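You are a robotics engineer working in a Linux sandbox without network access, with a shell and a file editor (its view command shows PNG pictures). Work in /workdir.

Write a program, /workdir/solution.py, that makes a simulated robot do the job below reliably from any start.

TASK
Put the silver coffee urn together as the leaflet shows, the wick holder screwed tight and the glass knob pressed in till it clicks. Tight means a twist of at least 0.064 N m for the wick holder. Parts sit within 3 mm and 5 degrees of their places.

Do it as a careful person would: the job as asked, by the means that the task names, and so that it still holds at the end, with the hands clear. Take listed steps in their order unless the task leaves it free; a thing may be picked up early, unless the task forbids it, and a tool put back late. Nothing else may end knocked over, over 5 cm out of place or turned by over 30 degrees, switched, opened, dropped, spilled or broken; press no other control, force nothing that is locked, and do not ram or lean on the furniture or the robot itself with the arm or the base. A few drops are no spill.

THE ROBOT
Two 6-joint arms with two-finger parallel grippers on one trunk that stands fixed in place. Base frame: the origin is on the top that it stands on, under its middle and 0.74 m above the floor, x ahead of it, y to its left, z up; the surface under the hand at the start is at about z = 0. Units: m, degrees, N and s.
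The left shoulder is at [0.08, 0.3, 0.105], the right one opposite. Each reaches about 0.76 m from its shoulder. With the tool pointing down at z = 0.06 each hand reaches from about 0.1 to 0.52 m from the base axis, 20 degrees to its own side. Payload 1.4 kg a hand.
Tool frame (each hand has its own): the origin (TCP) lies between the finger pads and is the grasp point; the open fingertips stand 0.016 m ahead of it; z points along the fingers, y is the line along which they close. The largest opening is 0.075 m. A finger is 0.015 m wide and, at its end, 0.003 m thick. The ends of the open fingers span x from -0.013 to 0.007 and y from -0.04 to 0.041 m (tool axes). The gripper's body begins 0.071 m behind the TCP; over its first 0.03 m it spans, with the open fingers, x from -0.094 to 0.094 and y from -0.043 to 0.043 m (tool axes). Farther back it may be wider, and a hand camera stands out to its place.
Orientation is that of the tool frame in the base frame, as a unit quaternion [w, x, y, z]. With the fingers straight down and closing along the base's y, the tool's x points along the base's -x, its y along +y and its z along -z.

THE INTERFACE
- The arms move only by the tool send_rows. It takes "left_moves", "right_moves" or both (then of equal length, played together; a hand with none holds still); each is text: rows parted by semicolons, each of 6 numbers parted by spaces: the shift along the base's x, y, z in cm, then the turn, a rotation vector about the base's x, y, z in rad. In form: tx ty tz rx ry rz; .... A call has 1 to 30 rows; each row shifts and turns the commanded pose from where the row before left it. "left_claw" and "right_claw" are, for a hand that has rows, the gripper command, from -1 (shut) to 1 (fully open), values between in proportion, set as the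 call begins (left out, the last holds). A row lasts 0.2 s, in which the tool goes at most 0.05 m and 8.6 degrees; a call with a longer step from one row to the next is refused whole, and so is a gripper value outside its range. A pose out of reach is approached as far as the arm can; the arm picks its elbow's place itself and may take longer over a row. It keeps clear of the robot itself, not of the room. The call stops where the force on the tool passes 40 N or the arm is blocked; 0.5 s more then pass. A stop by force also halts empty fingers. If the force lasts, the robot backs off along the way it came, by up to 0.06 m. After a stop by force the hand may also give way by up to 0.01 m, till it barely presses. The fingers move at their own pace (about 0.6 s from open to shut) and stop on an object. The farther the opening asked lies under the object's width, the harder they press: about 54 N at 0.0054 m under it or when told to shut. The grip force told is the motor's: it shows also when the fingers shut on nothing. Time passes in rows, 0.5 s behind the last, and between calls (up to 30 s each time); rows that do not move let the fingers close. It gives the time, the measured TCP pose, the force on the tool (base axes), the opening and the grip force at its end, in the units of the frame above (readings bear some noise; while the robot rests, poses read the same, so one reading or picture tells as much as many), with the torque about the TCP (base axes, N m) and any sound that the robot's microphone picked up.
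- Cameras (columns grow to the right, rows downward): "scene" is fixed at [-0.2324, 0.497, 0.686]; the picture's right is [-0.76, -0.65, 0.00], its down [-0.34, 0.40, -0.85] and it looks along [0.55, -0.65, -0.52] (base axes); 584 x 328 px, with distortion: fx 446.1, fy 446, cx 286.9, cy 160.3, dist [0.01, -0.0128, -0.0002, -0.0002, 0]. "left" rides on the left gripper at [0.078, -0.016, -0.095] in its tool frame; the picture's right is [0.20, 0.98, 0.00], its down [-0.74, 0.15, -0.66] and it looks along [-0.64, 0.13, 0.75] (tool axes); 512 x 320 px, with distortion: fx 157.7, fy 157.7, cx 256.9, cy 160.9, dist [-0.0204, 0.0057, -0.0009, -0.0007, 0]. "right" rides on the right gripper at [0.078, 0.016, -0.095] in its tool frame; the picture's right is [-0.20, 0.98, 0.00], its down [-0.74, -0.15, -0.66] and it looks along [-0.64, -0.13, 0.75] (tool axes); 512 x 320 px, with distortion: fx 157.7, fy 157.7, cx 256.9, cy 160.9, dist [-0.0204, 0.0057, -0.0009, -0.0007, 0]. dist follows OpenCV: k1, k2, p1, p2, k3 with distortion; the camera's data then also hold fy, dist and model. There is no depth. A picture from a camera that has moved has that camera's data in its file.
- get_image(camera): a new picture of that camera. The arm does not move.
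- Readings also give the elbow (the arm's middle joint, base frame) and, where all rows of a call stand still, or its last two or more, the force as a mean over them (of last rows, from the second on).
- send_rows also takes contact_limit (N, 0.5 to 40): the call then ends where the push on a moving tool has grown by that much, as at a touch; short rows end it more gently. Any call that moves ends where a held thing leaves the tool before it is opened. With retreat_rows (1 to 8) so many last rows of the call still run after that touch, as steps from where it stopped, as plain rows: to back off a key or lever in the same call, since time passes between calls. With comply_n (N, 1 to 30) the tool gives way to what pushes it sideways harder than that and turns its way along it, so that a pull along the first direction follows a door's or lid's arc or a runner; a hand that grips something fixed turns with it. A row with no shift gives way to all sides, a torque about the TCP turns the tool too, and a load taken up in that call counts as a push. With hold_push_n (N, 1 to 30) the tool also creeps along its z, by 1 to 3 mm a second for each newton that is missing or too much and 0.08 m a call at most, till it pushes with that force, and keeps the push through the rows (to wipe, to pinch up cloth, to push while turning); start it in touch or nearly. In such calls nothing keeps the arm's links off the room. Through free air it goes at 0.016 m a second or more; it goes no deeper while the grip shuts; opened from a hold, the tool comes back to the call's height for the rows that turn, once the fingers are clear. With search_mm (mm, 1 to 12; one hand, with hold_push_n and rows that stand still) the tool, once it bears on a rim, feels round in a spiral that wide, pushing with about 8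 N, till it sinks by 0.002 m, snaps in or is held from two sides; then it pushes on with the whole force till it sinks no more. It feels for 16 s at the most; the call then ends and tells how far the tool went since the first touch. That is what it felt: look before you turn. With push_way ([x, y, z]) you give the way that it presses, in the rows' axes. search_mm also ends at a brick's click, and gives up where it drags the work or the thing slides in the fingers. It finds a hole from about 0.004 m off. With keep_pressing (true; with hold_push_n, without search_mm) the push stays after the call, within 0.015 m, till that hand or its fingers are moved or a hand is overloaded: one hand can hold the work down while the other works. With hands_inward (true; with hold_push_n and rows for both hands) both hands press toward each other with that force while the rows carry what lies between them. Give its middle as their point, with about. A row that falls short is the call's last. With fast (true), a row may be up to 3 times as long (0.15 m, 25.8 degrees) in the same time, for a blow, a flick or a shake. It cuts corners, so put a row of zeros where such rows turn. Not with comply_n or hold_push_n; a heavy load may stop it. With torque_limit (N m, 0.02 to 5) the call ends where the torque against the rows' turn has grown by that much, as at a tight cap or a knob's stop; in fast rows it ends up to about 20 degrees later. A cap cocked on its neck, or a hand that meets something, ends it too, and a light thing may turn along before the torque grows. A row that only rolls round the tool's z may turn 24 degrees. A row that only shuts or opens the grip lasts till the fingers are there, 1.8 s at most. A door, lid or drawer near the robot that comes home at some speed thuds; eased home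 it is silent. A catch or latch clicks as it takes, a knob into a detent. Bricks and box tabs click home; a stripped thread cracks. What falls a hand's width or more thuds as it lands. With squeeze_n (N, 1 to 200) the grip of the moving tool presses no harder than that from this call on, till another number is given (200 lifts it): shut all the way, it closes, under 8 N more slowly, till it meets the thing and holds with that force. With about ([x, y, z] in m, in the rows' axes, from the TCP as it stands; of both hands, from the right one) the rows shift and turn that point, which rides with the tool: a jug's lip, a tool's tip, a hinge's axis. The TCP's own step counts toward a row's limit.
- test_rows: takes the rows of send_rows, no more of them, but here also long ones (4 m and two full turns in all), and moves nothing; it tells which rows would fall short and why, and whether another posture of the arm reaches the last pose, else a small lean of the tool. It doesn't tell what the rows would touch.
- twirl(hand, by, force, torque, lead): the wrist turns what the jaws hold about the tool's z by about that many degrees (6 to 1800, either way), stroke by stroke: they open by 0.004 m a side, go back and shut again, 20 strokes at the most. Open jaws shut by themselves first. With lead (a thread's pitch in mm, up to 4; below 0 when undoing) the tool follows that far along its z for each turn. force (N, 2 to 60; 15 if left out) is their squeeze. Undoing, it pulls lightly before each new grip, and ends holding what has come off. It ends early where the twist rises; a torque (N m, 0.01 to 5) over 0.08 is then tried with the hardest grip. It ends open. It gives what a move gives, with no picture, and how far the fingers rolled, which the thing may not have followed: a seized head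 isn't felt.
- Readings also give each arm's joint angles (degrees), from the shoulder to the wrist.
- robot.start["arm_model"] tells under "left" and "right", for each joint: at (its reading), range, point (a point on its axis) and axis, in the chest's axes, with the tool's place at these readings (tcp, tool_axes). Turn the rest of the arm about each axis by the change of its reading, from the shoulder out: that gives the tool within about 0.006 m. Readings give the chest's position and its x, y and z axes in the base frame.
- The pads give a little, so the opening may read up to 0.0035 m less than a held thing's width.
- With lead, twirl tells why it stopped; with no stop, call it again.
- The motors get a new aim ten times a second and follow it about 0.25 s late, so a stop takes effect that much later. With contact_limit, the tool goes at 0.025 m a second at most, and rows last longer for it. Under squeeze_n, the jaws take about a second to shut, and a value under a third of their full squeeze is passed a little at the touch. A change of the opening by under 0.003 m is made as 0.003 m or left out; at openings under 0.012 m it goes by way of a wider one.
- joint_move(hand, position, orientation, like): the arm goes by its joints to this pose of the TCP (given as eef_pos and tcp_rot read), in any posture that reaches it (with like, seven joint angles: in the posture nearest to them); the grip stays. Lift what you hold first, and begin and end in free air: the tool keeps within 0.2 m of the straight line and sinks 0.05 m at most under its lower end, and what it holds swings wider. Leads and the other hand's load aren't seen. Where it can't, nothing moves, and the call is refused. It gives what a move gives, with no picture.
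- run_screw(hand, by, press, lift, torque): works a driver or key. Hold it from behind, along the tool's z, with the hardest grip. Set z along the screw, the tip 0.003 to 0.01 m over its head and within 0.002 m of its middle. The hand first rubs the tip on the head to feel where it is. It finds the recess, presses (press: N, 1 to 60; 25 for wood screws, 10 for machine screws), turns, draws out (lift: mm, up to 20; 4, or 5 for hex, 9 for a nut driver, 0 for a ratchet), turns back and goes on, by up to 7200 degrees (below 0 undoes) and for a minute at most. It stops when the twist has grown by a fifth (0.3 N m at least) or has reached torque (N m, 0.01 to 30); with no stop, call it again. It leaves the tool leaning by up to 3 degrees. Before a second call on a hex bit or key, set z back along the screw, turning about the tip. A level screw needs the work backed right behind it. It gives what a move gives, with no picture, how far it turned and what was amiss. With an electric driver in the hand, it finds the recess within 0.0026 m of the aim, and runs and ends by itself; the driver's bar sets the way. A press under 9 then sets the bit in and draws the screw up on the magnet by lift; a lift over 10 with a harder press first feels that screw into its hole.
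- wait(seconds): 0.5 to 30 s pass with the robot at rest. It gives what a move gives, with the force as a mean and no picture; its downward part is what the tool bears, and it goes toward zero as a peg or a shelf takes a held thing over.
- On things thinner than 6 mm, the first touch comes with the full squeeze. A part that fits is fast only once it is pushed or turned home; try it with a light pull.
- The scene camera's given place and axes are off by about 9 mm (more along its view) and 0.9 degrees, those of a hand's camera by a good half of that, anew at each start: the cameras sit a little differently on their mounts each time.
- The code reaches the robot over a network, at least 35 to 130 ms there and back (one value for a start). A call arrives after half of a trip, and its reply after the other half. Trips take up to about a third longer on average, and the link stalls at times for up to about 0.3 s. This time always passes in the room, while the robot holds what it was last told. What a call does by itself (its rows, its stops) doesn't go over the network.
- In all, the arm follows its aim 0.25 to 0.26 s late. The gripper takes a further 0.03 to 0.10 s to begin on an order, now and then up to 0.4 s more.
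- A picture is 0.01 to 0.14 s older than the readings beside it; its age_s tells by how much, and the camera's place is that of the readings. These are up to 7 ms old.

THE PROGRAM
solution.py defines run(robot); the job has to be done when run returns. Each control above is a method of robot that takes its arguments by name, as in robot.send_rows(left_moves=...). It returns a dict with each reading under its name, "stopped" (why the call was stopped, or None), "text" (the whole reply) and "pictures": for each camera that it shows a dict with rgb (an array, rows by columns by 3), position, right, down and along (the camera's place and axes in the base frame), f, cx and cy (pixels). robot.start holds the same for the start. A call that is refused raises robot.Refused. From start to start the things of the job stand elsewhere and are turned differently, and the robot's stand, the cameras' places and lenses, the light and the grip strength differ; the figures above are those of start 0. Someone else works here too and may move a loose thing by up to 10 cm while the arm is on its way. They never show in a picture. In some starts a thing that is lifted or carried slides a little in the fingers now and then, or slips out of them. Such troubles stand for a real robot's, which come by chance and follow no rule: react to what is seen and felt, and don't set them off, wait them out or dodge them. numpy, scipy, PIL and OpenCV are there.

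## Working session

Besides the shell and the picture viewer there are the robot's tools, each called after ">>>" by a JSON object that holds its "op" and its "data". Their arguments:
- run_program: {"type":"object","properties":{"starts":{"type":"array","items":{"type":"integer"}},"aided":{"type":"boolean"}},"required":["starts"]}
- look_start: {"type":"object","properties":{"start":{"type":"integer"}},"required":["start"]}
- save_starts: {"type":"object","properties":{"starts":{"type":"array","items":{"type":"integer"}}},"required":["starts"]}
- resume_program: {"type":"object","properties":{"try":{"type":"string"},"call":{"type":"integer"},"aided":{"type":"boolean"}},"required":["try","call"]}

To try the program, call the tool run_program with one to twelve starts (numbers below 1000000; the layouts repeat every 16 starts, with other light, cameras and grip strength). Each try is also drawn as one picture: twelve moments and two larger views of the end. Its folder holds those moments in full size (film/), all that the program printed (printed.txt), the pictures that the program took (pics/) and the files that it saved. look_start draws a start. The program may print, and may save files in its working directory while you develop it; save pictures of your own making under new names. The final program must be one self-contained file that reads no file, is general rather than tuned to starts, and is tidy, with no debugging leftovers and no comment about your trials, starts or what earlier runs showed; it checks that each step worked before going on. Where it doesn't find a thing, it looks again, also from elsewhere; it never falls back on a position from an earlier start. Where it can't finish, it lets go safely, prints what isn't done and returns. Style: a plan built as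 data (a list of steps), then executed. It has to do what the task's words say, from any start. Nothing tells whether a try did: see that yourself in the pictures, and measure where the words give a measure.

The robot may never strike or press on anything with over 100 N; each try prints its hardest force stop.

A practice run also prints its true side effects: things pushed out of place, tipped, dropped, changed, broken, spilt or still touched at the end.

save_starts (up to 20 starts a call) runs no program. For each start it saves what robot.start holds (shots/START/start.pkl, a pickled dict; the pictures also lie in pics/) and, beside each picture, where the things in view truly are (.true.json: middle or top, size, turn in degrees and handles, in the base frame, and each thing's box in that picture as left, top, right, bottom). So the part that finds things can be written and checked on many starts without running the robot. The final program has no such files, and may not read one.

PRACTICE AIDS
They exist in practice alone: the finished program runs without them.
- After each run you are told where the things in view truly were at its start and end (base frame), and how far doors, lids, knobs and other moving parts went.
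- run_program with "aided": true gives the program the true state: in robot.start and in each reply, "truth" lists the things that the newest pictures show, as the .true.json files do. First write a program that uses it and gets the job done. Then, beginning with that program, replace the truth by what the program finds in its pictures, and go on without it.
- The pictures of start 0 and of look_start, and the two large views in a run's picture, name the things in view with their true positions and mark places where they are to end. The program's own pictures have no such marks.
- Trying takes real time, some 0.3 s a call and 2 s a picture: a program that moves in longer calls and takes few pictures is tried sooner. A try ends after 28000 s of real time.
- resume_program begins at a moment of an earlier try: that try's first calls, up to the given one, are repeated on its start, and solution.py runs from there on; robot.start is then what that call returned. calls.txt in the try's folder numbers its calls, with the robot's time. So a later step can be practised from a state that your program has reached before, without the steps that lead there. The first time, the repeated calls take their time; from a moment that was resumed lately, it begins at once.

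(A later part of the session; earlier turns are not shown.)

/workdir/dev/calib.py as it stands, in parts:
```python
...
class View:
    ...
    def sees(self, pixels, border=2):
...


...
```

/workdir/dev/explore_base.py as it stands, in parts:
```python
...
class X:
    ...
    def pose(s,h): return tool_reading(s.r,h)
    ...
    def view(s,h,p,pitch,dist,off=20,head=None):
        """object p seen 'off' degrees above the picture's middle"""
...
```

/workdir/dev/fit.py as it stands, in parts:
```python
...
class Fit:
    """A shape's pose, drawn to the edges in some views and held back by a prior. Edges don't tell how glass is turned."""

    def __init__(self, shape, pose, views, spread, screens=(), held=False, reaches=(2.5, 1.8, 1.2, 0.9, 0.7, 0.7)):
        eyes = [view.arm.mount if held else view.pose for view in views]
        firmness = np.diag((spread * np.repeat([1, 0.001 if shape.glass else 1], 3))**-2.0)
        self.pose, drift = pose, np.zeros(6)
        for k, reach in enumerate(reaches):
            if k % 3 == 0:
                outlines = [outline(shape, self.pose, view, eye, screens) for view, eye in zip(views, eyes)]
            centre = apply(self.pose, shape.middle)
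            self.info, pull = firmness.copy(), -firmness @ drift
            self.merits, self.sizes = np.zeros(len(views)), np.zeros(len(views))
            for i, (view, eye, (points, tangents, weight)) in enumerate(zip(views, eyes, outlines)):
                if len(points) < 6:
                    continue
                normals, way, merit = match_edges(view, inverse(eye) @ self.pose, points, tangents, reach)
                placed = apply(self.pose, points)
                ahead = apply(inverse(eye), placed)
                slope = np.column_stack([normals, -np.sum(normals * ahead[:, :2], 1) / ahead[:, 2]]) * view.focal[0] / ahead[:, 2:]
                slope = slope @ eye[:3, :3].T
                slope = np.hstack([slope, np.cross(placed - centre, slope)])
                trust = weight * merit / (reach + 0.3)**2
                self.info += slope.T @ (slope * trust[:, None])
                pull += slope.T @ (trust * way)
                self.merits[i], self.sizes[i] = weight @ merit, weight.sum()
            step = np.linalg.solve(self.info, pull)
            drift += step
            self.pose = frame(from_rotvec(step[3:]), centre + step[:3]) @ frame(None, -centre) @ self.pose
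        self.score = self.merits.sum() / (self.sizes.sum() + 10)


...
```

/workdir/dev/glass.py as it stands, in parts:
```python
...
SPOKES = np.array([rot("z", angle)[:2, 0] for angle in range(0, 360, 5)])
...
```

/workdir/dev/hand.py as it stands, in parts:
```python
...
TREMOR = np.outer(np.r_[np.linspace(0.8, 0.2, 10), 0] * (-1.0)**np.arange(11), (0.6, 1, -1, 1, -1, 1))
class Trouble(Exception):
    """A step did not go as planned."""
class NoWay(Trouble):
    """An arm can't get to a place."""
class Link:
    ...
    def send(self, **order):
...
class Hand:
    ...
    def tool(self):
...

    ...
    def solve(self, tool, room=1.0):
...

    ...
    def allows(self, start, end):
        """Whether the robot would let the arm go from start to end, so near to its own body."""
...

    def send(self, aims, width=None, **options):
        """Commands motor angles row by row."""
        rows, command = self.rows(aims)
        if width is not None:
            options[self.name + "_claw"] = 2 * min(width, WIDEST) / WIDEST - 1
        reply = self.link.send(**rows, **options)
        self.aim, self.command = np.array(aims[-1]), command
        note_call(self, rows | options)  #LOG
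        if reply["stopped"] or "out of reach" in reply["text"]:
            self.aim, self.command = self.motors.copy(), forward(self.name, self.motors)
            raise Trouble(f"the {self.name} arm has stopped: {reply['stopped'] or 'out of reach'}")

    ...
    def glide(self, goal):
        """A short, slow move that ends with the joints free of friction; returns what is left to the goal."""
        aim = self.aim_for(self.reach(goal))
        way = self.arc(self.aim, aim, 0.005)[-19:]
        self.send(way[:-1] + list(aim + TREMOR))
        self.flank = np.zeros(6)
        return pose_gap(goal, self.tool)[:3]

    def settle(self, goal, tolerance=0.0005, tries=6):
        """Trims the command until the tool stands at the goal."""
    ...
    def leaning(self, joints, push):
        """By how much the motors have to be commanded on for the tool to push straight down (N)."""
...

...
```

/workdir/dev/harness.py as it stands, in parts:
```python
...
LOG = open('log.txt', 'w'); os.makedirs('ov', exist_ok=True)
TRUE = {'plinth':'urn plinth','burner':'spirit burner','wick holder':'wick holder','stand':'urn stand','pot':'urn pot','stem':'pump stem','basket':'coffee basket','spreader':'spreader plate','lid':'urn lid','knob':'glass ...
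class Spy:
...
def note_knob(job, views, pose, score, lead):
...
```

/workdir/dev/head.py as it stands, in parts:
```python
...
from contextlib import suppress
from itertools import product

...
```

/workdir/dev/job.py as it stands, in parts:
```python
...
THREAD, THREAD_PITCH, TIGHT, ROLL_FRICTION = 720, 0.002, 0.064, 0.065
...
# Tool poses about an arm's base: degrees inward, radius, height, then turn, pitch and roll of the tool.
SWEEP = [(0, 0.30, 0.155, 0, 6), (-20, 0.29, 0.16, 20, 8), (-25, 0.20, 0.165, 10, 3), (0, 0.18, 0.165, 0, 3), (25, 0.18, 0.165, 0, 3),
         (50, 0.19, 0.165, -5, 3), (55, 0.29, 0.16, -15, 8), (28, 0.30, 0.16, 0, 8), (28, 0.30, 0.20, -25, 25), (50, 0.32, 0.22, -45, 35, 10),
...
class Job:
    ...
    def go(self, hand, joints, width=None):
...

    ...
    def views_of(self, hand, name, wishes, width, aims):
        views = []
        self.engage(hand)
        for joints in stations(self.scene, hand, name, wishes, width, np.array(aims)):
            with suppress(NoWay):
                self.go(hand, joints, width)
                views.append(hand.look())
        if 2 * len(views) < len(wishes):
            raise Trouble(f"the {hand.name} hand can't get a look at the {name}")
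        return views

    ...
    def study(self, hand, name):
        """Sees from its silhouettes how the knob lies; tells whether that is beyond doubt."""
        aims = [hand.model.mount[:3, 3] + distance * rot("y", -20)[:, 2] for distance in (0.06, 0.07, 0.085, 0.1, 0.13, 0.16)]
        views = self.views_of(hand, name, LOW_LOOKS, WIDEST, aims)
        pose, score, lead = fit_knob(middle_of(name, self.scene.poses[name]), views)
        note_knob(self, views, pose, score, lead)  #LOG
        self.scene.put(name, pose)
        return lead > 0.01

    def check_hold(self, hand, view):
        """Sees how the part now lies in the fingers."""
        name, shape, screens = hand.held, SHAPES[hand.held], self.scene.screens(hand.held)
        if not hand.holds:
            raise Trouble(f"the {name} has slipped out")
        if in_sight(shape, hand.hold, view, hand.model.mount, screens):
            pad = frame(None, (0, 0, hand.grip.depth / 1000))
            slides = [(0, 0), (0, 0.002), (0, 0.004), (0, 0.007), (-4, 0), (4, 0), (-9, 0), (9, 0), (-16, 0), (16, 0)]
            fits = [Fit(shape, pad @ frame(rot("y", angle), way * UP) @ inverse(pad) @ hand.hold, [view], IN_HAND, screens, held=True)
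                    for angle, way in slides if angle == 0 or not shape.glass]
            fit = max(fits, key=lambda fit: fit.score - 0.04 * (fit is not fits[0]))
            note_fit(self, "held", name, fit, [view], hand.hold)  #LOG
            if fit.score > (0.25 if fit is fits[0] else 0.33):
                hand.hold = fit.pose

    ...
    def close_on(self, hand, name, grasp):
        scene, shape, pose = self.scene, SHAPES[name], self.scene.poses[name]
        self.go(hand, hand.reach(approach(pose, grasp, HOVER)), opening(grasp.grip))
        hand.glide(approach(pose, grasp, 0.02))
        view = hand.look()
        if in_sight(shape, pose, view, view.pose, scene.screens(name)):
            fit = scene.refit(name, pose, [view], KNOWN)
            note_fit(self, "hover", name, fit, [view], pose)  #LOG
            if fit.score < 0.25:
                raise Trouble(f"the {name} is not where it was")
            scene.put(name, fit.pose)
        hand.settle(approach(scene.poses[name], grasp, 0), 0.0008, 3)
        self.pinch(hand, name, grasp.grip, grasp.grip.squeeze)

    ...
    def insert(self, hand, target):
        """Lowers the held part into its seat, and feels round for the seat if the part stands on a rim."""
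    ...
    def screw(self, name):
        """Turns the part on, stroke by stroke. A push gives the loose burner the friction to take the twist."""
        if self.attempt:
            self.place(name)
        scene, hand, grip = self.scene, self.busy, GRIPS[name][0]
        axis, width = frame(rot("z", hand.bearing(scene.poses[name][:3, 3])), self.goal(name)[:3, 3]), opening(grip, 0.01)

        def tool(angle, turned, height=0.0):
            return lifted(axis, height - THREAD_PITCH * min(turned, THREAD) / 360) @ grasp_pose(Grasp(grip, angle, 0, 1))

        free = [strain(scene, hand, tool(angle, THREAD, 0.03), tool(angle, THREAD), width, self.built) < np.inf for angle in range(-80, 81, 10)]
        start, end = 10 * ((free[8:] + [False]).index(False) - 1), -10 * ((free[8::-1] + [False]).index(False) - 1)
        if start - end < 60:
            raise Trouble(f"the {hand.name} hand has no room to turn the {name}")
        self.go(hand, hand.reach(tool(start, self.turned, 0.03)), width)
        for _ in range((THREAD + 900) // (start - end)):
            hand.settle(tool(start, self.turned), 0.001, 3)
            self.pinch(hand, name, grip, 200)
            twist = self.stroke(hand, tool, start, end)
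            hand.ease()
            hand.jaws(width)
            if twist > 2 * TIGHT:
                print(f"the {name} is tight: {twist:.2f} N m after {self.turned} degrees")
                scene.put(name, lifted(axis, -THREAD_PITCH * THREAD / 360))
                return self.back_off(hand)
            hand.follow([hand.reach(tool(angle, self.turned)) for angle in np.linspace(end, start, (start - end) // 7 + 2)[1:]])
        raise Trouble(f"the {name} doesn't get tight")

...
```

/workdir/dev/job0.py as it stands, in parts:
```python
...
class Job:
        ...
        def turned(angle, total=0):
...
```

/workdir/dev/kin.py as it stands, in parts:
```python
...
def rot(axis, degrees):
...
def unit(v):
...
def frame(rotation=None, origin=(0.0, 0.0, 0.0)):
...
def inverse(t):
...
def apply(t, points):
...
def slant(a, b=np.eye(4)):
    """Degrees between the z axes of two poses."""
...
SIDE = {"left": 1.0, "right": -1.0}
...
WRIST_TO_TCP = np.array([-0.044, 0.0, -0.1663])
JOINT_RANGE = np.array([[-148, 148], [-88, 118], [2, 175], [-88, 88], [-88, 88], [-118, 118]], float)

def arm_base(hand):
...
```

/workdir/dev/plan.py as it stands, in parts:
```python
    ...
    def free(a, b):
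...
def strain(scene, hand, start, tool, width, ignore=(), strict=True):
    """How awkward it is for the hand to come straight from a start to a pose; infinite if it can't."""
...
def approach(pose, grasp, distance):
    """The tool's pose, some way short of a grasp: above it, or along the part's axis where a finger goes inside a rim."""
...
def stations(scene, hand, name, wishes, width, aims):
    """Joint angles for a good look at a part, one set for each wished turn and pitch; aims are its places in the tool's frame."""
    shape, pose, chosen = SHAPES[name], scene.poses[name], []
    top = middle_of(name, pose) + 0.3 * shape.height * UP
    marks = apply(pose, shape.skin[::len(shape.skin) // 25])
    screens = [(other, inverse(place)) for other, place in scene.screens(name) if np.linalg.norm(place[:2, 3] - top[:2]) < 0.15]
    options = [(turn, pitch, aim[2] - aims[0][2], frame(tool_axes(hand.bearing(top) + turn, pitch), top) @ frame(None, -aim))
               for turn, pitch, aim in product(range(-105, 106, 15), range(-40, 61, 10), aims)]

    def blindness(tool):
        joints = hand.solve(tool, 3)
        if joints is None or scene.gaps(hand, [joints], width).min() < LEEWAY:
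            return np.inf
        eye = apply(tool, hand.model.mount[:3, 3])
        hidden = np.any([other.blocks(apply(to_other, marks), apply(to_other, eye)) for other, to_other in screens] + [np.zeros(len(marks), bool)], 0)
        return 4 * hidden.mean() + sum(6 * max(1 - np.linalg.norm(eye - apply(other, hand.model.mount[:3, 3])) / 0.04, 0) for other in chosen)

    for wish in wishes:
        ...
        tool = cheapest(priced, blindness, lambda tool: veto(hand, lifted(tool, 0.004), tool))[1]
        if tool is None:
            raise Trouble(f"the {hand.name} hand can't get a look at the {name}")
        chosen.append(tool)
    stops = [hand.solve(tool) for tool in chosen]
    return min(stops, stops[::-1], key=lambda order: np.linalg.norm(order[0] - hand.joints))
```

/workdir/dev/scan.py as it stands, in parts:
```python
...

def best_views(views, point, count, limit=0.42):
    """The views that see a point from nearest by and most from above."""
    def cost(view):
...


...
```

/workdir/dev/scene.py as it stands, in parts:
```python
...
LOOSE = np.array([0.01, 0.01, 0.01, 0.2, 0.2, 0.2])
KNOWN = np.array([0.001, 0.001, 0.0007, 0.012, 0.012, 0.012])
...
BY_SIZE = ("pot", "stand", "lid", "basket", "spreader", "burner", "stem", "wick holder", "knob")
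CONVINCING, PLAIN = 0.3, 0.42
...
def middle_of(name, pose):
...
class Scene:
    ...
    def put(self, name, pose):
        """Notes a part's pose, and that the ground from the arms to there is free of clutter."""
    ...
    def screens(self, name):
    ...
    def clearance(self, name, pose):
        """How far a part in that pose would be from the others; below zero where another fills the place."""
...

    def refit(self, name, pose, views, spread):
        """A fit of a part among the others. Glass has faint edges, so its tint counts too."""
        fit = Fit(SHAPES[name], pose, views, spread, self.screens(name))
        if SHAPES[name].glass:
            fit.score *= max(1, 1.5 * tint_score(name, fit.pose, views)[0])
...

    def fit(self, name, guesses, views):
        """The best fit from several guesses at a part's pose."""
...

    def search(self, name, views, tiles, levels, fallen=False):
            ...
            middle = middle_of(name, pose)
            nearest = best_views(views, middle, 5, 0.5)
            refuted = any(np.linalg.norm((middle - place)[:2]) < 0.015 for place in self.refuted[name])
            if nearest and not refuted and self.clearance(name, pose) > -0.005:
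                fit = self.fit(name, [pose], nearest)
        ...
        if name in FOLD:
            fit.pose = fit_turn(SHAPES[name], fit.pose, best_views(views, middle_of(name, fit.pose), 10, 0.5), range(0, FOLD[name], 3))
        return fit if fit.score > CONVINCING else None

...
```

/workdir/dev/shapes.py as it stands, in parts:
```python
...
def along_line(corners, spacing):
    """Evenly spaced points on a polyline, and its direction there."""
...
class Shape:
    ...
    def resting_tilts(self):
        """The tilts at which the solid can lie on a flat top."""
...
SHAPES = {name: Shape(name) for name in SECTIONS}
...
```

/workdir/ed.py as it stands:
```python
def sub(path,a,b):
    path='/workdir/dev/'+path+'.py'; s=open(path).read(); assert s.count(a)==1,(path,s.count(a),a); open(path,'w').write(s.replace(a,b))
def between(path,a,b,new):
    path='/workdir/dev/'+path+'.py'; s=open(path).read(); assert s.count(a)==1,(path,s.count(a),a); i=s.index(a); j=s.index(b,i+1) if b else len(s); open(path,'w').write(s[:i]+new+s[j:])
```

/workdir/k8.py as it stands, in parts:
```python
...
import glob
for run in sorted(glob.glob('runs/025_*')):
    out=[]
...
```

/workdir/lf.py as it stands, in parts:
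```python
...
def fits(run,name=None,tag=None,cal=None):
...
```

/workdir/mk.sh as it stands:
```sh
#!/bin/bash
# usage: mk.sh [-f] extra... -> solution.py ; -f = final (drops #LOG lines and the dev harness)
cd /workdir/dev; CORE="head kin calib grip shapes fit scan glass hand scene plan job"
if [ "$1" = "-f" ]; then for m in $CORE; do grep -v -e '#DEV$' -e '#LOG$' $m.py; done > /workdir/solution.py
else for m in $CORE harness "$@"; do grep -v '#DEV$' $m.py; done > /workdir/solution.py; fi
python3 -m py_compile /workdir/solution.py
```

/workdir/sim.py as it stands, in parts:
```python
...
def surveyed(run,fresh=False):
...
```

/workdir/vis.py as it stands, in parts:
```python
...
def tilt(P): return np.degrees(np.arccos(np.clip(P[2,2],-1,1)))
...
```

```bash
cd /workdir && cp -r dev /tmp/dev_bak8 && python3 - <<'EOF'
from ed import *
between('glass','SPOKES = ',None,'''SPOKES = np.array([rot("z", angle)[:2, 0] for angle in range(0, 360, 5)])
RADII = np.arange(0.004, 0.022, 0.00025)
KNOB = SHAPES["knob"]
KNOB_RESTS = [rot("z", bearing) @ rot("y", tilt) for tilt in KNOB.resting_tilts() for bearing in range(0, 360, 10 if tilt % 180 else 360)]
KNOB_SKIN = np.vstack([np.insert(np.vstack([along_line(KNOB.corner[1:-1], 0.0007)[0], KNOB.corner]), 1, 0, axis=1) @ rot("z", angle)
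                       for angle in range(0, 360, 4)]) - KNOB.middle


class Silhouette:
    """A view of the knob, unrolled about its middle: how well its outline would lie at each spoke and radius."""

    def __init__(self, view, eye, middle):
        sight = middle - eye[:3, 3]
        aside = unit(np.cross(sight, eye[:3, 1]))
        self.axes, self.distance = np.array([aside, np.cross(unit(sight), aside), unit(sight)]), np.linalg.norm(sight)
        pixels = view.pixels(apply(inverse(eye), middle + RADII[:, None] * (SPOKES @ self.axes[:2])[:, None])).astype(np.float32)
        rgb = cv2.remap(view.rgb.astype(np.float32), pixels, None, cv2.INTER_LINEAR)
        rgb = ndimage.gaussian_filter(rgb, (0.5, 1, 0), mode=("wrap", "nearest", "nearest"))
        hue = rgb / (rgb.sum(2, keepdims=True) + 30)
        glass, ground = np.median(hue[:, :16], (0, 1)), np.median(hue[:, 52:60], 1)[:, None]
        inside = np.clip(np.linalg.norm(hue - ground, axis=2) / np.maximum(np.linalg.norm(glass - ground, axis=2), 0.03) / 0.7, 0, 1)
        self.shown = view.sees(pixels, 0)[:, :56].all(1)
        weight = np.clip(((glass - ground) @ (-1, 0, 1) - 0.04) / 0.06, 0, 1) * self.shown[:, None]
        merit = np.cumsum((2 * inside - 1) * weight, 1) / 10
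        self.merit = np.maximum(merit - merit.max(1, keepdims=True) + weight, 0) / (self.shown.sum() + 3)

    def profile(self, axes):
        """The radius, along each spoke, of the outline of a knob with these axes."""
        x, y, depth = self.axes @ axes @ KNOB_SKIN.T
        radii = np.zeros(len(SPOKES))
        spoke = np.rint(np.arctan2(y, x) / (2 * np.pi) * len(SPOKES)).astype(int) % len(SPOKES)
        np.maximum.at(radii, spoke, np.hypot(x, y) / (1 + depth / self.distance))
        return radii

    def match(self, axes, reach):
        """The best score of an outline that may shift and shrink a little, and that shift."""
        steps = np.linspace(-reach, reach, 7 if reach < 0.002 else 15)
        changes = np.array(list(product(steps, steps, (-0.0008, -0.0004, 0))))
        index = np.rint(np.interp(self.profile(axes) + changes[:, :2] @ SPOKES.T + changes[:, 2:], RADII, np.arange(len(RADII)))).astype(int)
        scores = self.merit[np.arange(len(SPOKES)), index].sum(1) - 0.015 * np.sum(changes[:, :2]**2, 1) / reach**2
        return max(scores.max(), 0), changes[scores.argmax(), :2] @ self.axes[:2]


class GlassFit:
    """The knob's place, drawn to its blue silhouette in some views and held back by a prior. Glass has no edges to go by."""

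    def __init__(self, pose, views, spread, held=False):
        start = middle = apply(pose, KNOB.middle)
        for reach in (0.005, 0.004, 0.0024, 0.0012):
            self.silhouettes = [Silhouette(view, view.arm.mount if held else view.pose, middle) for view in views]
            info, pull = np.diag(spread[:3]**-2.0), (start - middle) / spread[:3]**2
            self.merits, self.sizes = np.zeros(len(views)), np.zeros(len(views))
            for k, silhouette in enumerate(self.silhouettes):
                score, shift = silhouette.match(pose[:3, :3], reach)
                self.merits[k], self.sizes[k] = score * silhouette.shown.sum(), silhouette.shown.sum()
                trust = (score / (0.003 * silhouette.distance))**2
                info, pull = info + trust * silhouette.axes[:2].T @ silhouette.axes[:2], pull + trust * shift
            middle = middle + np.linalg.solve(info, pull)
        self.pose, self.score = frame(None, middle - start) @ pose, (self.merits.sum() / (self.sizes.sum() + 1))**2


def fit_shape(shape, pose, views, spread, screens, held=False):
    return GlassFit(pose, views, spread, held) if shape.glass else Fit(shape, pose, views, spread, screens, held)


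def knob_rest(fit):
    """The way of resting that suits the knob's silhouettes best, and its lead over the best of another tilt."""
    scores = np.array([np.mean([silhouette.match(rest, 0.0012)[0] for silhouette in fit.silhouettes]) for rest in KNOB_RESTS])
    best = KNOB_RESTS[scores.argmax()]
    rival = max(score for score, rest in zip(scores, KNOB_RESTS) if abs(rest[2, 2] - best[2, 2]) > 0.01)
    return frame(best, apply(fit.pose, KNOB.middle)) @ frame(None, -KNOB.middle), scores.max() - rival
''')
EOF
cat > k9.py <<'EOF'
from lf import *
import glob,time
for run in sorted(glob.glob('runs/025_*'))[int(sys.argv[1])::2]:
    R=fits(run,'knob'); S=[r for r in R if r['tag']=='study']
    if not S: continue
    row=[]
    for r in R:
        tr=r['truth']['glass knob']
        if r['tag']=='study':
            f=GlassFit(r['before'],r['views'],LOOSE); p,lead=knob_rest(f); f2=GlassFit(p,r['views'],LOOSE); p2,lead2=knob_rest(f2)
            off=middle_of('knob',f2.pose)-tr['centre']; last=f2.pose
            row.append('\n  S%d/%d(%d) l%.0f/%.0f s%.0f'%(slant(p),slant(p2),tr['tilt'],lead*1000,lead2*1000,f2.score*100))
        elif r['tag']=='held':
            f=GlassFit(r['before'],r['views'],np.full(6,.002),True); row.append('H%.0f%s'%(f.score*100,str((f.pose-r['before'])[:3,3]*1000).replace(' ','',1)))
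        elif r['tag'] in('hover','inspect'):
            f=GlassFit(r['before'],r['views'],KNOWN if r['tag']=='hover' else LOOSE)
            row.append('%s%.0f'%(r['tag'][0],f.score*100)+('(%.1f)'%(1000*np.linalg.norm((f.pose-r['before'])[:3,3]))))
    print(run[-2:],re.sub(r' +',' ',' '.join(row)),flush=True)
EOF
(python3 k9.py 0 > /tmp/a.txt 2>&1 & python3 k9.py 1 > /tmp/b.txt 2>&1; wait); cat /tmp/a.txt /tmp/b.txt | cut -c1-200
```

```text
80 i85(0.8) 
 S0/0(0) l34/33 s81 h85(0.5) H51[0.60.1 0.5] i81(4.7) 
 S54/54(53) l49/47 s75 h77(0.5) H67[0. -0.2 0. ] i83(0.6) 
 S0/0(0) l21/20 s79 h77(0.3) H38[0.20. 0.2] i49(11.1) i74(1.8) 
 S90/90(90) l41/46 s65 h80(0.8) H61[-0.2 1. -0. ] i82(2.0) 
 S54/54(53) l35/34 s79 h80(0.3) H73[0.20.2 0.2] i82(1.4) 
 S0/0(0) l21/22 s81 h83(0.6) H71[0.20. 0.2] H56[0.40.1 0.3] H59[0.80.2 0.7] i64(3.4) i59(2.1)
85 i85(6.0) i84(0.7) 
 S0/0(0) l23/22 s77 h82(1.0) H43[0.4 -0.8 0.2] i79(6.2) i72(2.4) 
 S90/90(90) l23/26 s75 h76(1.7) H67[-0.2-0.4 -0.2] i77(1.5) 
 S0/0(0) l10/9 s71 h86(0.6) H72[0.7 -1. 0.4] i73(12.2) i75(1.7) 
 S90/90(90) l12/14 s70 h80(0.2) H65[0.90.2 0.7] i84(5.4) 
 S54/54(53) l12/13 s73 h78(0.7) H56[0.6 -1. 0.3] i79(3.6) 
 S0/0(0) l9/7 s71 h81(0.2) H62[0.6 -0.8 0.3] H68[0.7 -0.1 0.5] H42[0.4 -0.4 0.2] i69(2.4) i74(2.3)
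89 i75(2.4) 
 S0/0(0) l30/30 s71 h76(0.6) i73(2.4) 
 S0/0(0) l28/28 s70 h82(0.2) H75[0.4 -0.5 0.2] i75(4.7) i85(1.3) 
 S54/54(53) l3/5 s74 h86(0.0) H67[-0.8 0.2 -0.5] i83(2.0) 
 S0/0(0) l25/25 s78 h78(0.7) H57[0.40.1 0.3] i80(5.9) 
 S90/90(90) l40/39 s81 h76(0.9) H67[0.1 -0.4 0. ] i82(2.8) i83(0.9) 
 S0/0(0) l23/22 s74 h84(0.0) H69[0.0. 0.] H73[-0.7-0.4 -0.5] H48[0. -0.1 0. ] i72(0.8) i69(1.2)
92 i76(2.3) 
 S180/0(53) l0/0 s76 i74(0.6) i76(2.3) 
 S0/0(53) l0/0 s78 h82(0.9) H74[-0. 0.9 0.1] i0(0.0) i83(1.1) 
 S180/180(180) l18/17 s71 h69(0.0) H65[-1.1-0.6 -1. ] i74(7.9) i70(0.7) 
 S90/90(90) l36/40 s73 h86(0.6) H30[-0.2-0.5 -0.3] i77(5.3) 
 S0/0(0) l29/27 s74 h79(0.2) H58[0.40.1 0.3] H59[0.70.6 0.6] H66[0.10.8 0.2] i62(2.7) i70(2.3)
83 i84(3.2) 
 S0/0(0) l17/17 s77 h81(0.6) H27[0.3 -0.6 0.2] i71(7.3) i72(7.3) i77(1.2) 
 S54/54(53) l37/37 s79 h82(1.5) H74[0.1 -0.3 0. ] i83(1.9) 
 S0/0(0) l18/19 s80 h65(0.6) H64[0.6 -0.5 0.3] i76(5.7) i79(1.1) 
 S54/54(53) l50/49 s73 h79(1.1) i82(1.3) 
 S54/54(53) l55/53 s74 h80(0.8) H75[0.0. 0.] i78(2.0) 
 S0/0(0) l14/16 s76 h83(0.7) H67[0.2 -0.9 0. ] H71[0.6 -0.5 0.4] H42[1.4 -0.5 0.9] i71(3.4) i70(1.3)
86 i60(1.4) 
 S90/90(90) l31/28 s57 h64(0.4) H69[0.20. 0.2] i83(2.8) 
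 S54/54(53) l23/22 s73 h71(0.2) H62[0.1 -0.5 0. ] i78(2.1) 
 S126/126(127) l18/18 s77 h78(0.7) H72[-0.2-0.4 -0.2] i84(3.4) 
 S54/54(53) l24/24 s72 h78(0.4) H73[-0.2-0.3 -0.2] i87(1.3) 
 S0/0(0) l26/27 s78 h79(0.2) H57[0.7 -0.1 0.6] H58[0.7 -0.1 0.6] H55[1.3 -0. 1.1] i67(1.3) i67(2.3)
93 i84(1.2) 
 S0/0(0) l25/25 s81 h83(1.3) H33[0.3 -0.2 0.2] i82(7.5) i73(2.3) 
 S90/90(90) l6/9 s73 h86(1.5) H47[0.1 -0.5 0. ] i81(2.0) 
 S126/126(162) l5/2 s73 h62(0.5) H22[-1.5-0.3 -1.2] i66(7.1) i73(0.9) 
 S90/90(90) l25/28 s80 h71(0.7) H66[0.4 -0.5 0.2] i79(3.5) 
 S180/180(180) l16/14 s76 h61(0.6) H69[-1.4 0.8 -1. ] i76(8.5) 
 S90/90(90) l16/16 s73 h76(1.1) H68[-0.2-0.4 -0.2] i77(3.5) 
 S0/0(0) l24/23 s77 h85(0.3) H73[0.0. 0.] H69[0.0. 0.] H67[1.20.6 1. ] i76(1.5) i70(2.0)
```

```bash
cd /workdir && python3 - <<'EOF'
from ed import *
sub('fit','''held back by a prior. Edges don't tell how glass is turned."""''','''held back by a prior."""''')
sub('fit','np.diag((spread * np.repeat([1, 0.001 if shape.glass else 1], 3))**-2.0)','np.diag(spread**-2.0)')
between('scene','    def refit(self','    def fit(self','''    def refit(self, name, pose, views, spread):
        return fit_shape(SHAPES[name], pose, views, spread, self.screens(name))

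''')
sub('scene','''            if nearest and not refuted and self.clearance(name, pose) > -0.005:''','''            if nearest and not refuted and self.within_reach(middle) and self.clearance(name, pose) > -0.005:''')
sub('scene','''    def refit(self''','''    def within_reach(self, point):
        return np.max(self.leaflet @ np.r_[point, 1]) > 0.01 and min(np.linalg.norm(point - arm_base(hand)) for hand in SIDE) < 0.58

    def refit(self''')
sub('scan','def best_views(views, point, count, limit=0.42):','def best_views(views, point, count, limit=0.5):')
sub('scene','nearest = best_views(views, middle, 5, 0.5)','nearest = best_views(views, middle, 5)')
sub('scene','best_views(views, middle_of(name, fit.pose), 10, 0.5)','best_views(views, middle_of(name, fit.pose), 10)')
sub('kin','[2, 175]','[2, 158]')
sub('hand','''            raise Trouble(f"the {self.name} arm has stopped: {reply['stopped'] or 'out of reach'}")''',
'''            raise Trouble(f"the {self.name} arm has stopped: {reply['stopped']}") if reply["stopped"] else NoWay(f"the {self.name} arm falls short")''')
sub('hand','''        self.send(way[:-1] + list(aim + TREMOR))
        self.flank = np.zeros(6)
''','''        with suppress(NoWay):
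            self.send(way[:-1] + list(aim + TREMOR))
            self.flank = np.zeros(6)
''')
sub('plan','''        if tool is None:
            raise Trouble(f"the {hand.name} hand can't get a look at the {name}")
        chosen.append(tool)
''','''        if tool is None:
            break
        chosen.append(tool)
''')
sub('plan','''    return min(stops, stops[::-1], key=lambda order: np.linalg.norm(order[0] - hand.joints))''','''    return stops and min(stops, stops[::-1], key=lambda order: np.linalg.norm(order[0] - hand.joints))''')
sub('job','''        if 2 * len(views) < len(wishes):
            raise Trouble(f"the {hand.name} hand can't get a look at the {name}")
''','')
sub('job','''SWEEP = [(0, 0.30, 0.155, 0, 6), (-20, 0.29, 0.16, 20, 8),''','''SWEEP = [(0, 0.30, 0.155, 0, 6), (-33, 0.36, 0.165, 0, 18), (-20, 0.29, 0.16, 20, 8),''')
between('job','        pose, score, lead = fit_knob','\n\n    def check_hold','''        if len(views) < 3:
            return False
        pose, lead = knob_rest(GlassFit(self.scene.poses[name], views, LOOSE))
        fit = GlassFit(pose, views, LOOSE)
        note_knob(self, views, fit.pose, fit.score, lead)  #LOG
        if fit.score < CONVINCING:
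            raise Trouble(f"the {name} is not where it was")
        self.scene.put(name, fit.pose)
        return lead > 0.006''')
sub('job','''fits = [Fit(shape, pad @''','''fits = [fit_shape(shape, pad @''')
sub('job','''        hand.settle(approach(scene.poses[name], grasp, 0), 0.0008, 3)
''','''        if np.linalg.norm(hand.settle(approach(scene.poses[name], grasp, 0), 0.0008, 3)) > 0.005:
            raise Trouble(f"the fingers don't get to the {name}")
''')
between('job','        free = [strain(scene, hand, tool(angle, THREAD','        self.go(hand, hand.reach(tool(start, self.turned, 0.03))','''        def free(angle):
            joints = hand.solve(tool(angle, THREAD))
            return (strain(scene, hand, tool(angle, THREAD, 0.03), tool(angle, THREAD), width, self.built) < np.inf
                    and hand.allows(joints, joints + hand.leaning(joints, 22)))

        angles = max((list(run) for clear, run in groupby(range(80, -81, -10), free) if clear), key=len, default=[0])
        start, end = angles[0], angles[-1]
        if start - end < 30:
            raise Trouble(f"the {hand.name} hand has no room to turn the {name}")
''')
sub('head','from itertools import product','from itertools import groupby, product')
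EOF
cat s1.py; grep -n "SWEEP" dev/*.py | grep -v "^dev/[ex][0-9]" | cut -c1-120
```

```text
from sim import *
import glob
LOGS=[]; import scene as sc_; sc_.note=lambda *a: LOGS.append(a)

runs=sorted(glob.glob('runs/019_*')+glob.glob('runs/021_*'))
for run in runs[int(sys.argv[1])::2]:
    t=time.time(); job,S=surveyed(run,True)
    err={n:(middle_of(n,p)-S['truth'][TRUE[n]]['centre'])*1000 for n,p in job.scene.poses.items() if TRUE[n] in S['truth']}
    print(run,'%.0fs'%(time.time()-t),'missing',[n for n in BY_SIZE if n not in job.scene.poses],'places',len(job.places),[(a[1][:4],a[4],a[5]) for a in LOGS if a[4]<1 or a[5]<0.45],LOGS.clear(),flush=True)
dev/hand0.py:81:SWEEP=[(0,0.26,0.155,0,0),(25,0.27,0.155,-30,0),(50,0.27,0.155,0,0),(60,0.30,0.2,-40,25),(45,0.18,0.15,3
dev/hand0.py:86:        for p in SWEEP:
dev/job.py:36:SWEEP = [(0, 0.30, 0.155, 0, 6), (-33, 0.36, 0.165, 0, 18), (-20, 0.29, 0.16, 20, 8), (-25, 0.20, 0.165, 1
dev/job.py:40:OUTER_SWEEP = [(-65, 0.29, 0.16, 20, 8), (-45, 0.2, 0.165, 0, 3), (-40, 0.29, 0.16, -10, 8)]
dev/job.py:110:        for place in OUTER_SWEEP * int(inward < -45) + SWEEP:
dev/job.py:144:            stops = [hand.solve(hand.polar(place[0] + 3 * self.attempt, *place[1:])) for place in SWEEP +
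dev/job0.py:21:SWEEP = [(0, 0.30, 0.155, 0, 6), (-20, 0.29, 0.16, 20, 8), (-25, 0.20, 0.165, 10, 3), (0, 0.18, 0.165, 0,
dev/job0.py:25:OUTER_SWEEP = [(-65, 0.29, 0.16, 20, 8), (-45, 0.2, 0.165, 0, 3), (-40, 0.29, 0.16, -10, 8)]
dev/job0.py:55:            sweep = [(inward, 0.28, 0.16, 0, 6)] + OUTER_SWEEP * int(inward < -45) + SWEEP
```

```bash
cd /workdir && python3 - <<'EOF'
from ed import *
sub('job','SWEEP = [(0, 0.30, 0.155, 0, 6), (-33, 0.36, 0.165, 0, 18), (-20, 0.29, 0.16, 20, 8), (-25, 0.20, 0.165, 10, 3), (0, 0.18, 0.165, 0, 3), (25, 0.18, 0.165, 0, 3),\n','SWEEP = [(-33, 0.36, 0.165, 0, 18), (0, 0.30, 0.155, 0, 6), (-20, 0.29, 0.16, 20, 8), (-25, 0.20, 0.165, 10, 3),\n         (0, 0.18, 0.165, 0, 3), (25, 0.18, 0.165, 0, 3),\n')
EOF
cat > s1.py <<'EOF'
from sim import *
import glob
LOGS=[]; import scene as sc_; sc_.note=lambda *a: LOGS.append(a)
runs=sorted(sum((glob.glob('runs/%s_*'%k) for k in (sys.argv[2:] or ['019','021'])),[]))
for run in runs[int(sys.argv[1])::2]:
    t=time.time(); job,S=surveyed(run,True)
    err={n:(middle_of(n,p)-S['truth'][TRUE[n]]['centre'])*1000 for n,p in job.scene.poses.items() if TRUE[n] in S['truth']}
    print(run[5:],'%.0fs'%(time.time()-t),'missing',[n for n in BY_SIZE if n not in job.scene.poses],'wrong',[n for n,e in err.items() if np.linalg.norm(e)>35],'places',len(job.places),[(a[1][:4],a[4],a[5]) for a in LOGS if a[4]<1 or a[5]<0.45],[a[3] for a in LOGS if a[1]=='knob'],LOGS.clear() or '',flush=True)
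EOF
(python3 s1.py 0 019 021 025 > /tmp/a.txt 2>&1 & python3 s1.py 1 019 021 025 > /tmp/b.txt 2>&1; wait); cat /tmp/a.txt /tmp/b.txt | cut -c1-200
```

```text
019_start32 33s missing [] wrong [] places 8 [] [[0.88, 0.87, 0.87, 0.11, 0.11]] 
019_start38 28s missing [] wrong [] places 8 [] [[0.79, 0.79, 0.13, 0.11, 0.07]] 
021_start42 31s missing [] wrong [] places 9 [] [[0.87, 0.87, 0.1, 0.13, 0.1]] 
021_start44 30s missing [] wrong [] places 7 [] [[0.63, 0.64, 0.13, 0.11, 0.11]] 
021_start46 30s missing [] wrong [] places 7 [] [[0.87, 0.87, 0.87, 0.87, 0.13]] 
021_start48 30s missing [] wrong [] places 8 [] [[0.87, 0.87, 0.87, 0.09, 0.1]] 
021_start50 27s missing [] wrong [] places 8 [] [[0.85, 0.85, 0.11, 0.12, 0.11]] 
021_start55 29s missing [] wrong [] places 8 [] [[0.85, 0.85, 0.13, 0.14, 0.14]] 
025_start80 33s missing [] wrong [] places 8 [] [[0.86, 0.86, 0.86, 0.13, 0.1]] 
025_start85 29s missing [] wrong [] places 7 [] [[0.87, 0.87, 0.08, 0.11, 0.13]] 
025_start89 32s missing [] wrong [] places 7 [] [[0.86, 0.86, 0.14, 0.15, 0.15]] 
025_start92 30s missing [] wrong [] places 7 [] [[0.75, 0.75, 0.11, 0.13, 0.11]] 
019_start37 30s missing [] wrong [] places 7 [] [[0.85, 0.85, 0.12, 0.11, 0.1]] 
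019_start41 29s missing [] wrong [] places 7 [] [[0.87, 0.87, 0.13, 0.14, 0.14]] 
021_start43 31s missing [] wrong [] places 8 [] [[0.86, 0.85, 0.04, 0.12, 0.05]] 
021_start45 31s missing [] wrong [] places 8 [] [[0.84, 0.84, 0.84, 0.84, 0.13]] 
021_start47 30s missing [] wrong [] places 9 [] [[0.79, 0.79, 0.14, 0.1, 0.15]] 
021_start49 30s missing [] wrong [] places 8 [] [[0.85, 0.84, 0.14, 0.13, 0.14]] 
021_start52 29s missing [] wrong [] places 8 [] [[0.87, 0.87, 0.11, 0.13, 0.14]] 
021_start56 29s missing [] wrong [] places 8 [] [[0.86, 0.86, 0.14, 0.14, 0.13]] 
025_start83 30s missing [] wrong [] places 9 [] [[0.84, 0.85, 0.13, 0.13, 0.13]] 
025_start86 30s missing [] wrong [] places 8 [] [[0.75, 0.75, 0.1, 0.12, 0.1]] 
025_start90 34s missing [] wrong [] places 9 [] [[0.87, 0.87, 0.12, 0.12, 0.12]] 
025_start93 30s missing [] wrong [] places 7 [] [[0.84, 0.84, 0.84, 0.84, 0.13]] 
```

```bash
cd /workdir && (python3 s3.py 0 > /tmp/s3a.txt 2>&1 & python3 s3.py 1 > /tmp/s3b.txt 2>&1; wait); cat /tmp/s3a.txt /tmp/s3b.txt | sed -e 's/([0-9,]*)//g' | cut -c1-200; ./mk.sh x1
```

```text
32 43s 427 vias 16 burn r0 | wick r0 | stan r10 | pot r20 | stem r35 | bask r20 | spre r15 | lid r25 | knob[137, 63, 63, 63, 63] r25 | press 25
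38 41s 361 vias 15 burn l0 | wick l0 | stan l10 | pot l20 | stem r35 | bask r25 | spre r25 | lid r25 | knob[167, 134, 103, 103, 88] r30 | press 30
42 39s 326 vias 15 burn r0 | wick r0 | stan r10 | pot r20 | stem r35 | bask r25 | spre r20 | lid r25 | knob[88, 86, 86, 63, 137] r25 | press 30
44 44s 418 vias 15 burn l0 | wick l0 | stan l10 | pot l20 | stem r35 | bask r20 | spre r20 | lid r25 | knob[168, 167, 137, 137, 167] r-15>0[63, 63, 63, 63, 137] r25 | press 30
46 34s 282 vias 13 burn l0 | wick l0 | stan l10 | pot l20 | stem r30 | bask r25 | spre r20 | lid r25 | knob[71, 86, 63, 63, 137] r25 | press 30
48 37s 401 vias 12 burn r0 | wick r0 | stan r10 | pot r20 | stem r35 | bask r20 | spre r15 | lid r25 | knob[107, 63, 63, 63, 63] r25 | press 25
50 40s 409 vias 16 burn l0 | wick l0 | stan l10 | pot l20 | stem r35 | bask r20 | spre r20 | lid r20 | knob[63, 64, 63, 63, 107] r20 | press 25
55 41s 353 vias 19 burn l0 | wick l0 | stan l10 | pot l20 | stem r35 | bask r25 | spre r25 | lid r25 | knob[137, 63, 63, 103, 71] r30 | press 30
37 41s 375 vias 17 burn l0 | wick l0 | stan l10 | pot l20 | stem r35 | bask r25 | spre r20 | lid r25 | knob[107, 63, 63, 63, 73] r25 | press 30
41 42s 427 vias 15 burn l0 | wick l0 | stan l10 | pot l20 | stem r35 | bask r25 | spre r20 | lid r25 | knob[73, 74, 63, 63, 137] r25 | press 25
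43 41s 444 vias 15 burn l0 | wick l0 | stan l10 | pot l20 | stem r35 | bask r20 | spre r15 | lid r20 | knob[63, 63, 63, 63, 137] r20 | press 25
45 43s 372 vias 17 burn l0 | wick l0 | stan l10 | pot l20 | stem r35 | bask r25 | spre r-10>0 r25 | lid r25 | knob[137, 88, 63, 103, 71] r25 | press 30
47 38s 317 vias 14 burn l0 | wick l-5 | stan l10 | pot l20 | stem r35 | bask r25 | spre r20 | lid r25 | knob[103, 103, 132, 63, 167] r25 | press 30
49 42s 444 vias 16 burn l0 | wick l0 | stan l10 | pot l20 | stem r35 | bask r25 | spre r25 | lid r25 | knob[63, 90, 73, 88, 107] r30 | press 30
52 40s 360 vias 17 burn l0 | wick l0 | stan l10 | pot l20 | stem r35 | bask r25 | spre r25 | lid r25 | knob[63, 63, 63, 63, 137] r25 | press 30
56 34s 351 vias 10 burn l0 | wick l0 | stan l10 | pot l20 | stem r30 | bask r20 | spre r20 | lid r25 | knob[63, 63, 63, 63, 137] r25 | press 25
```

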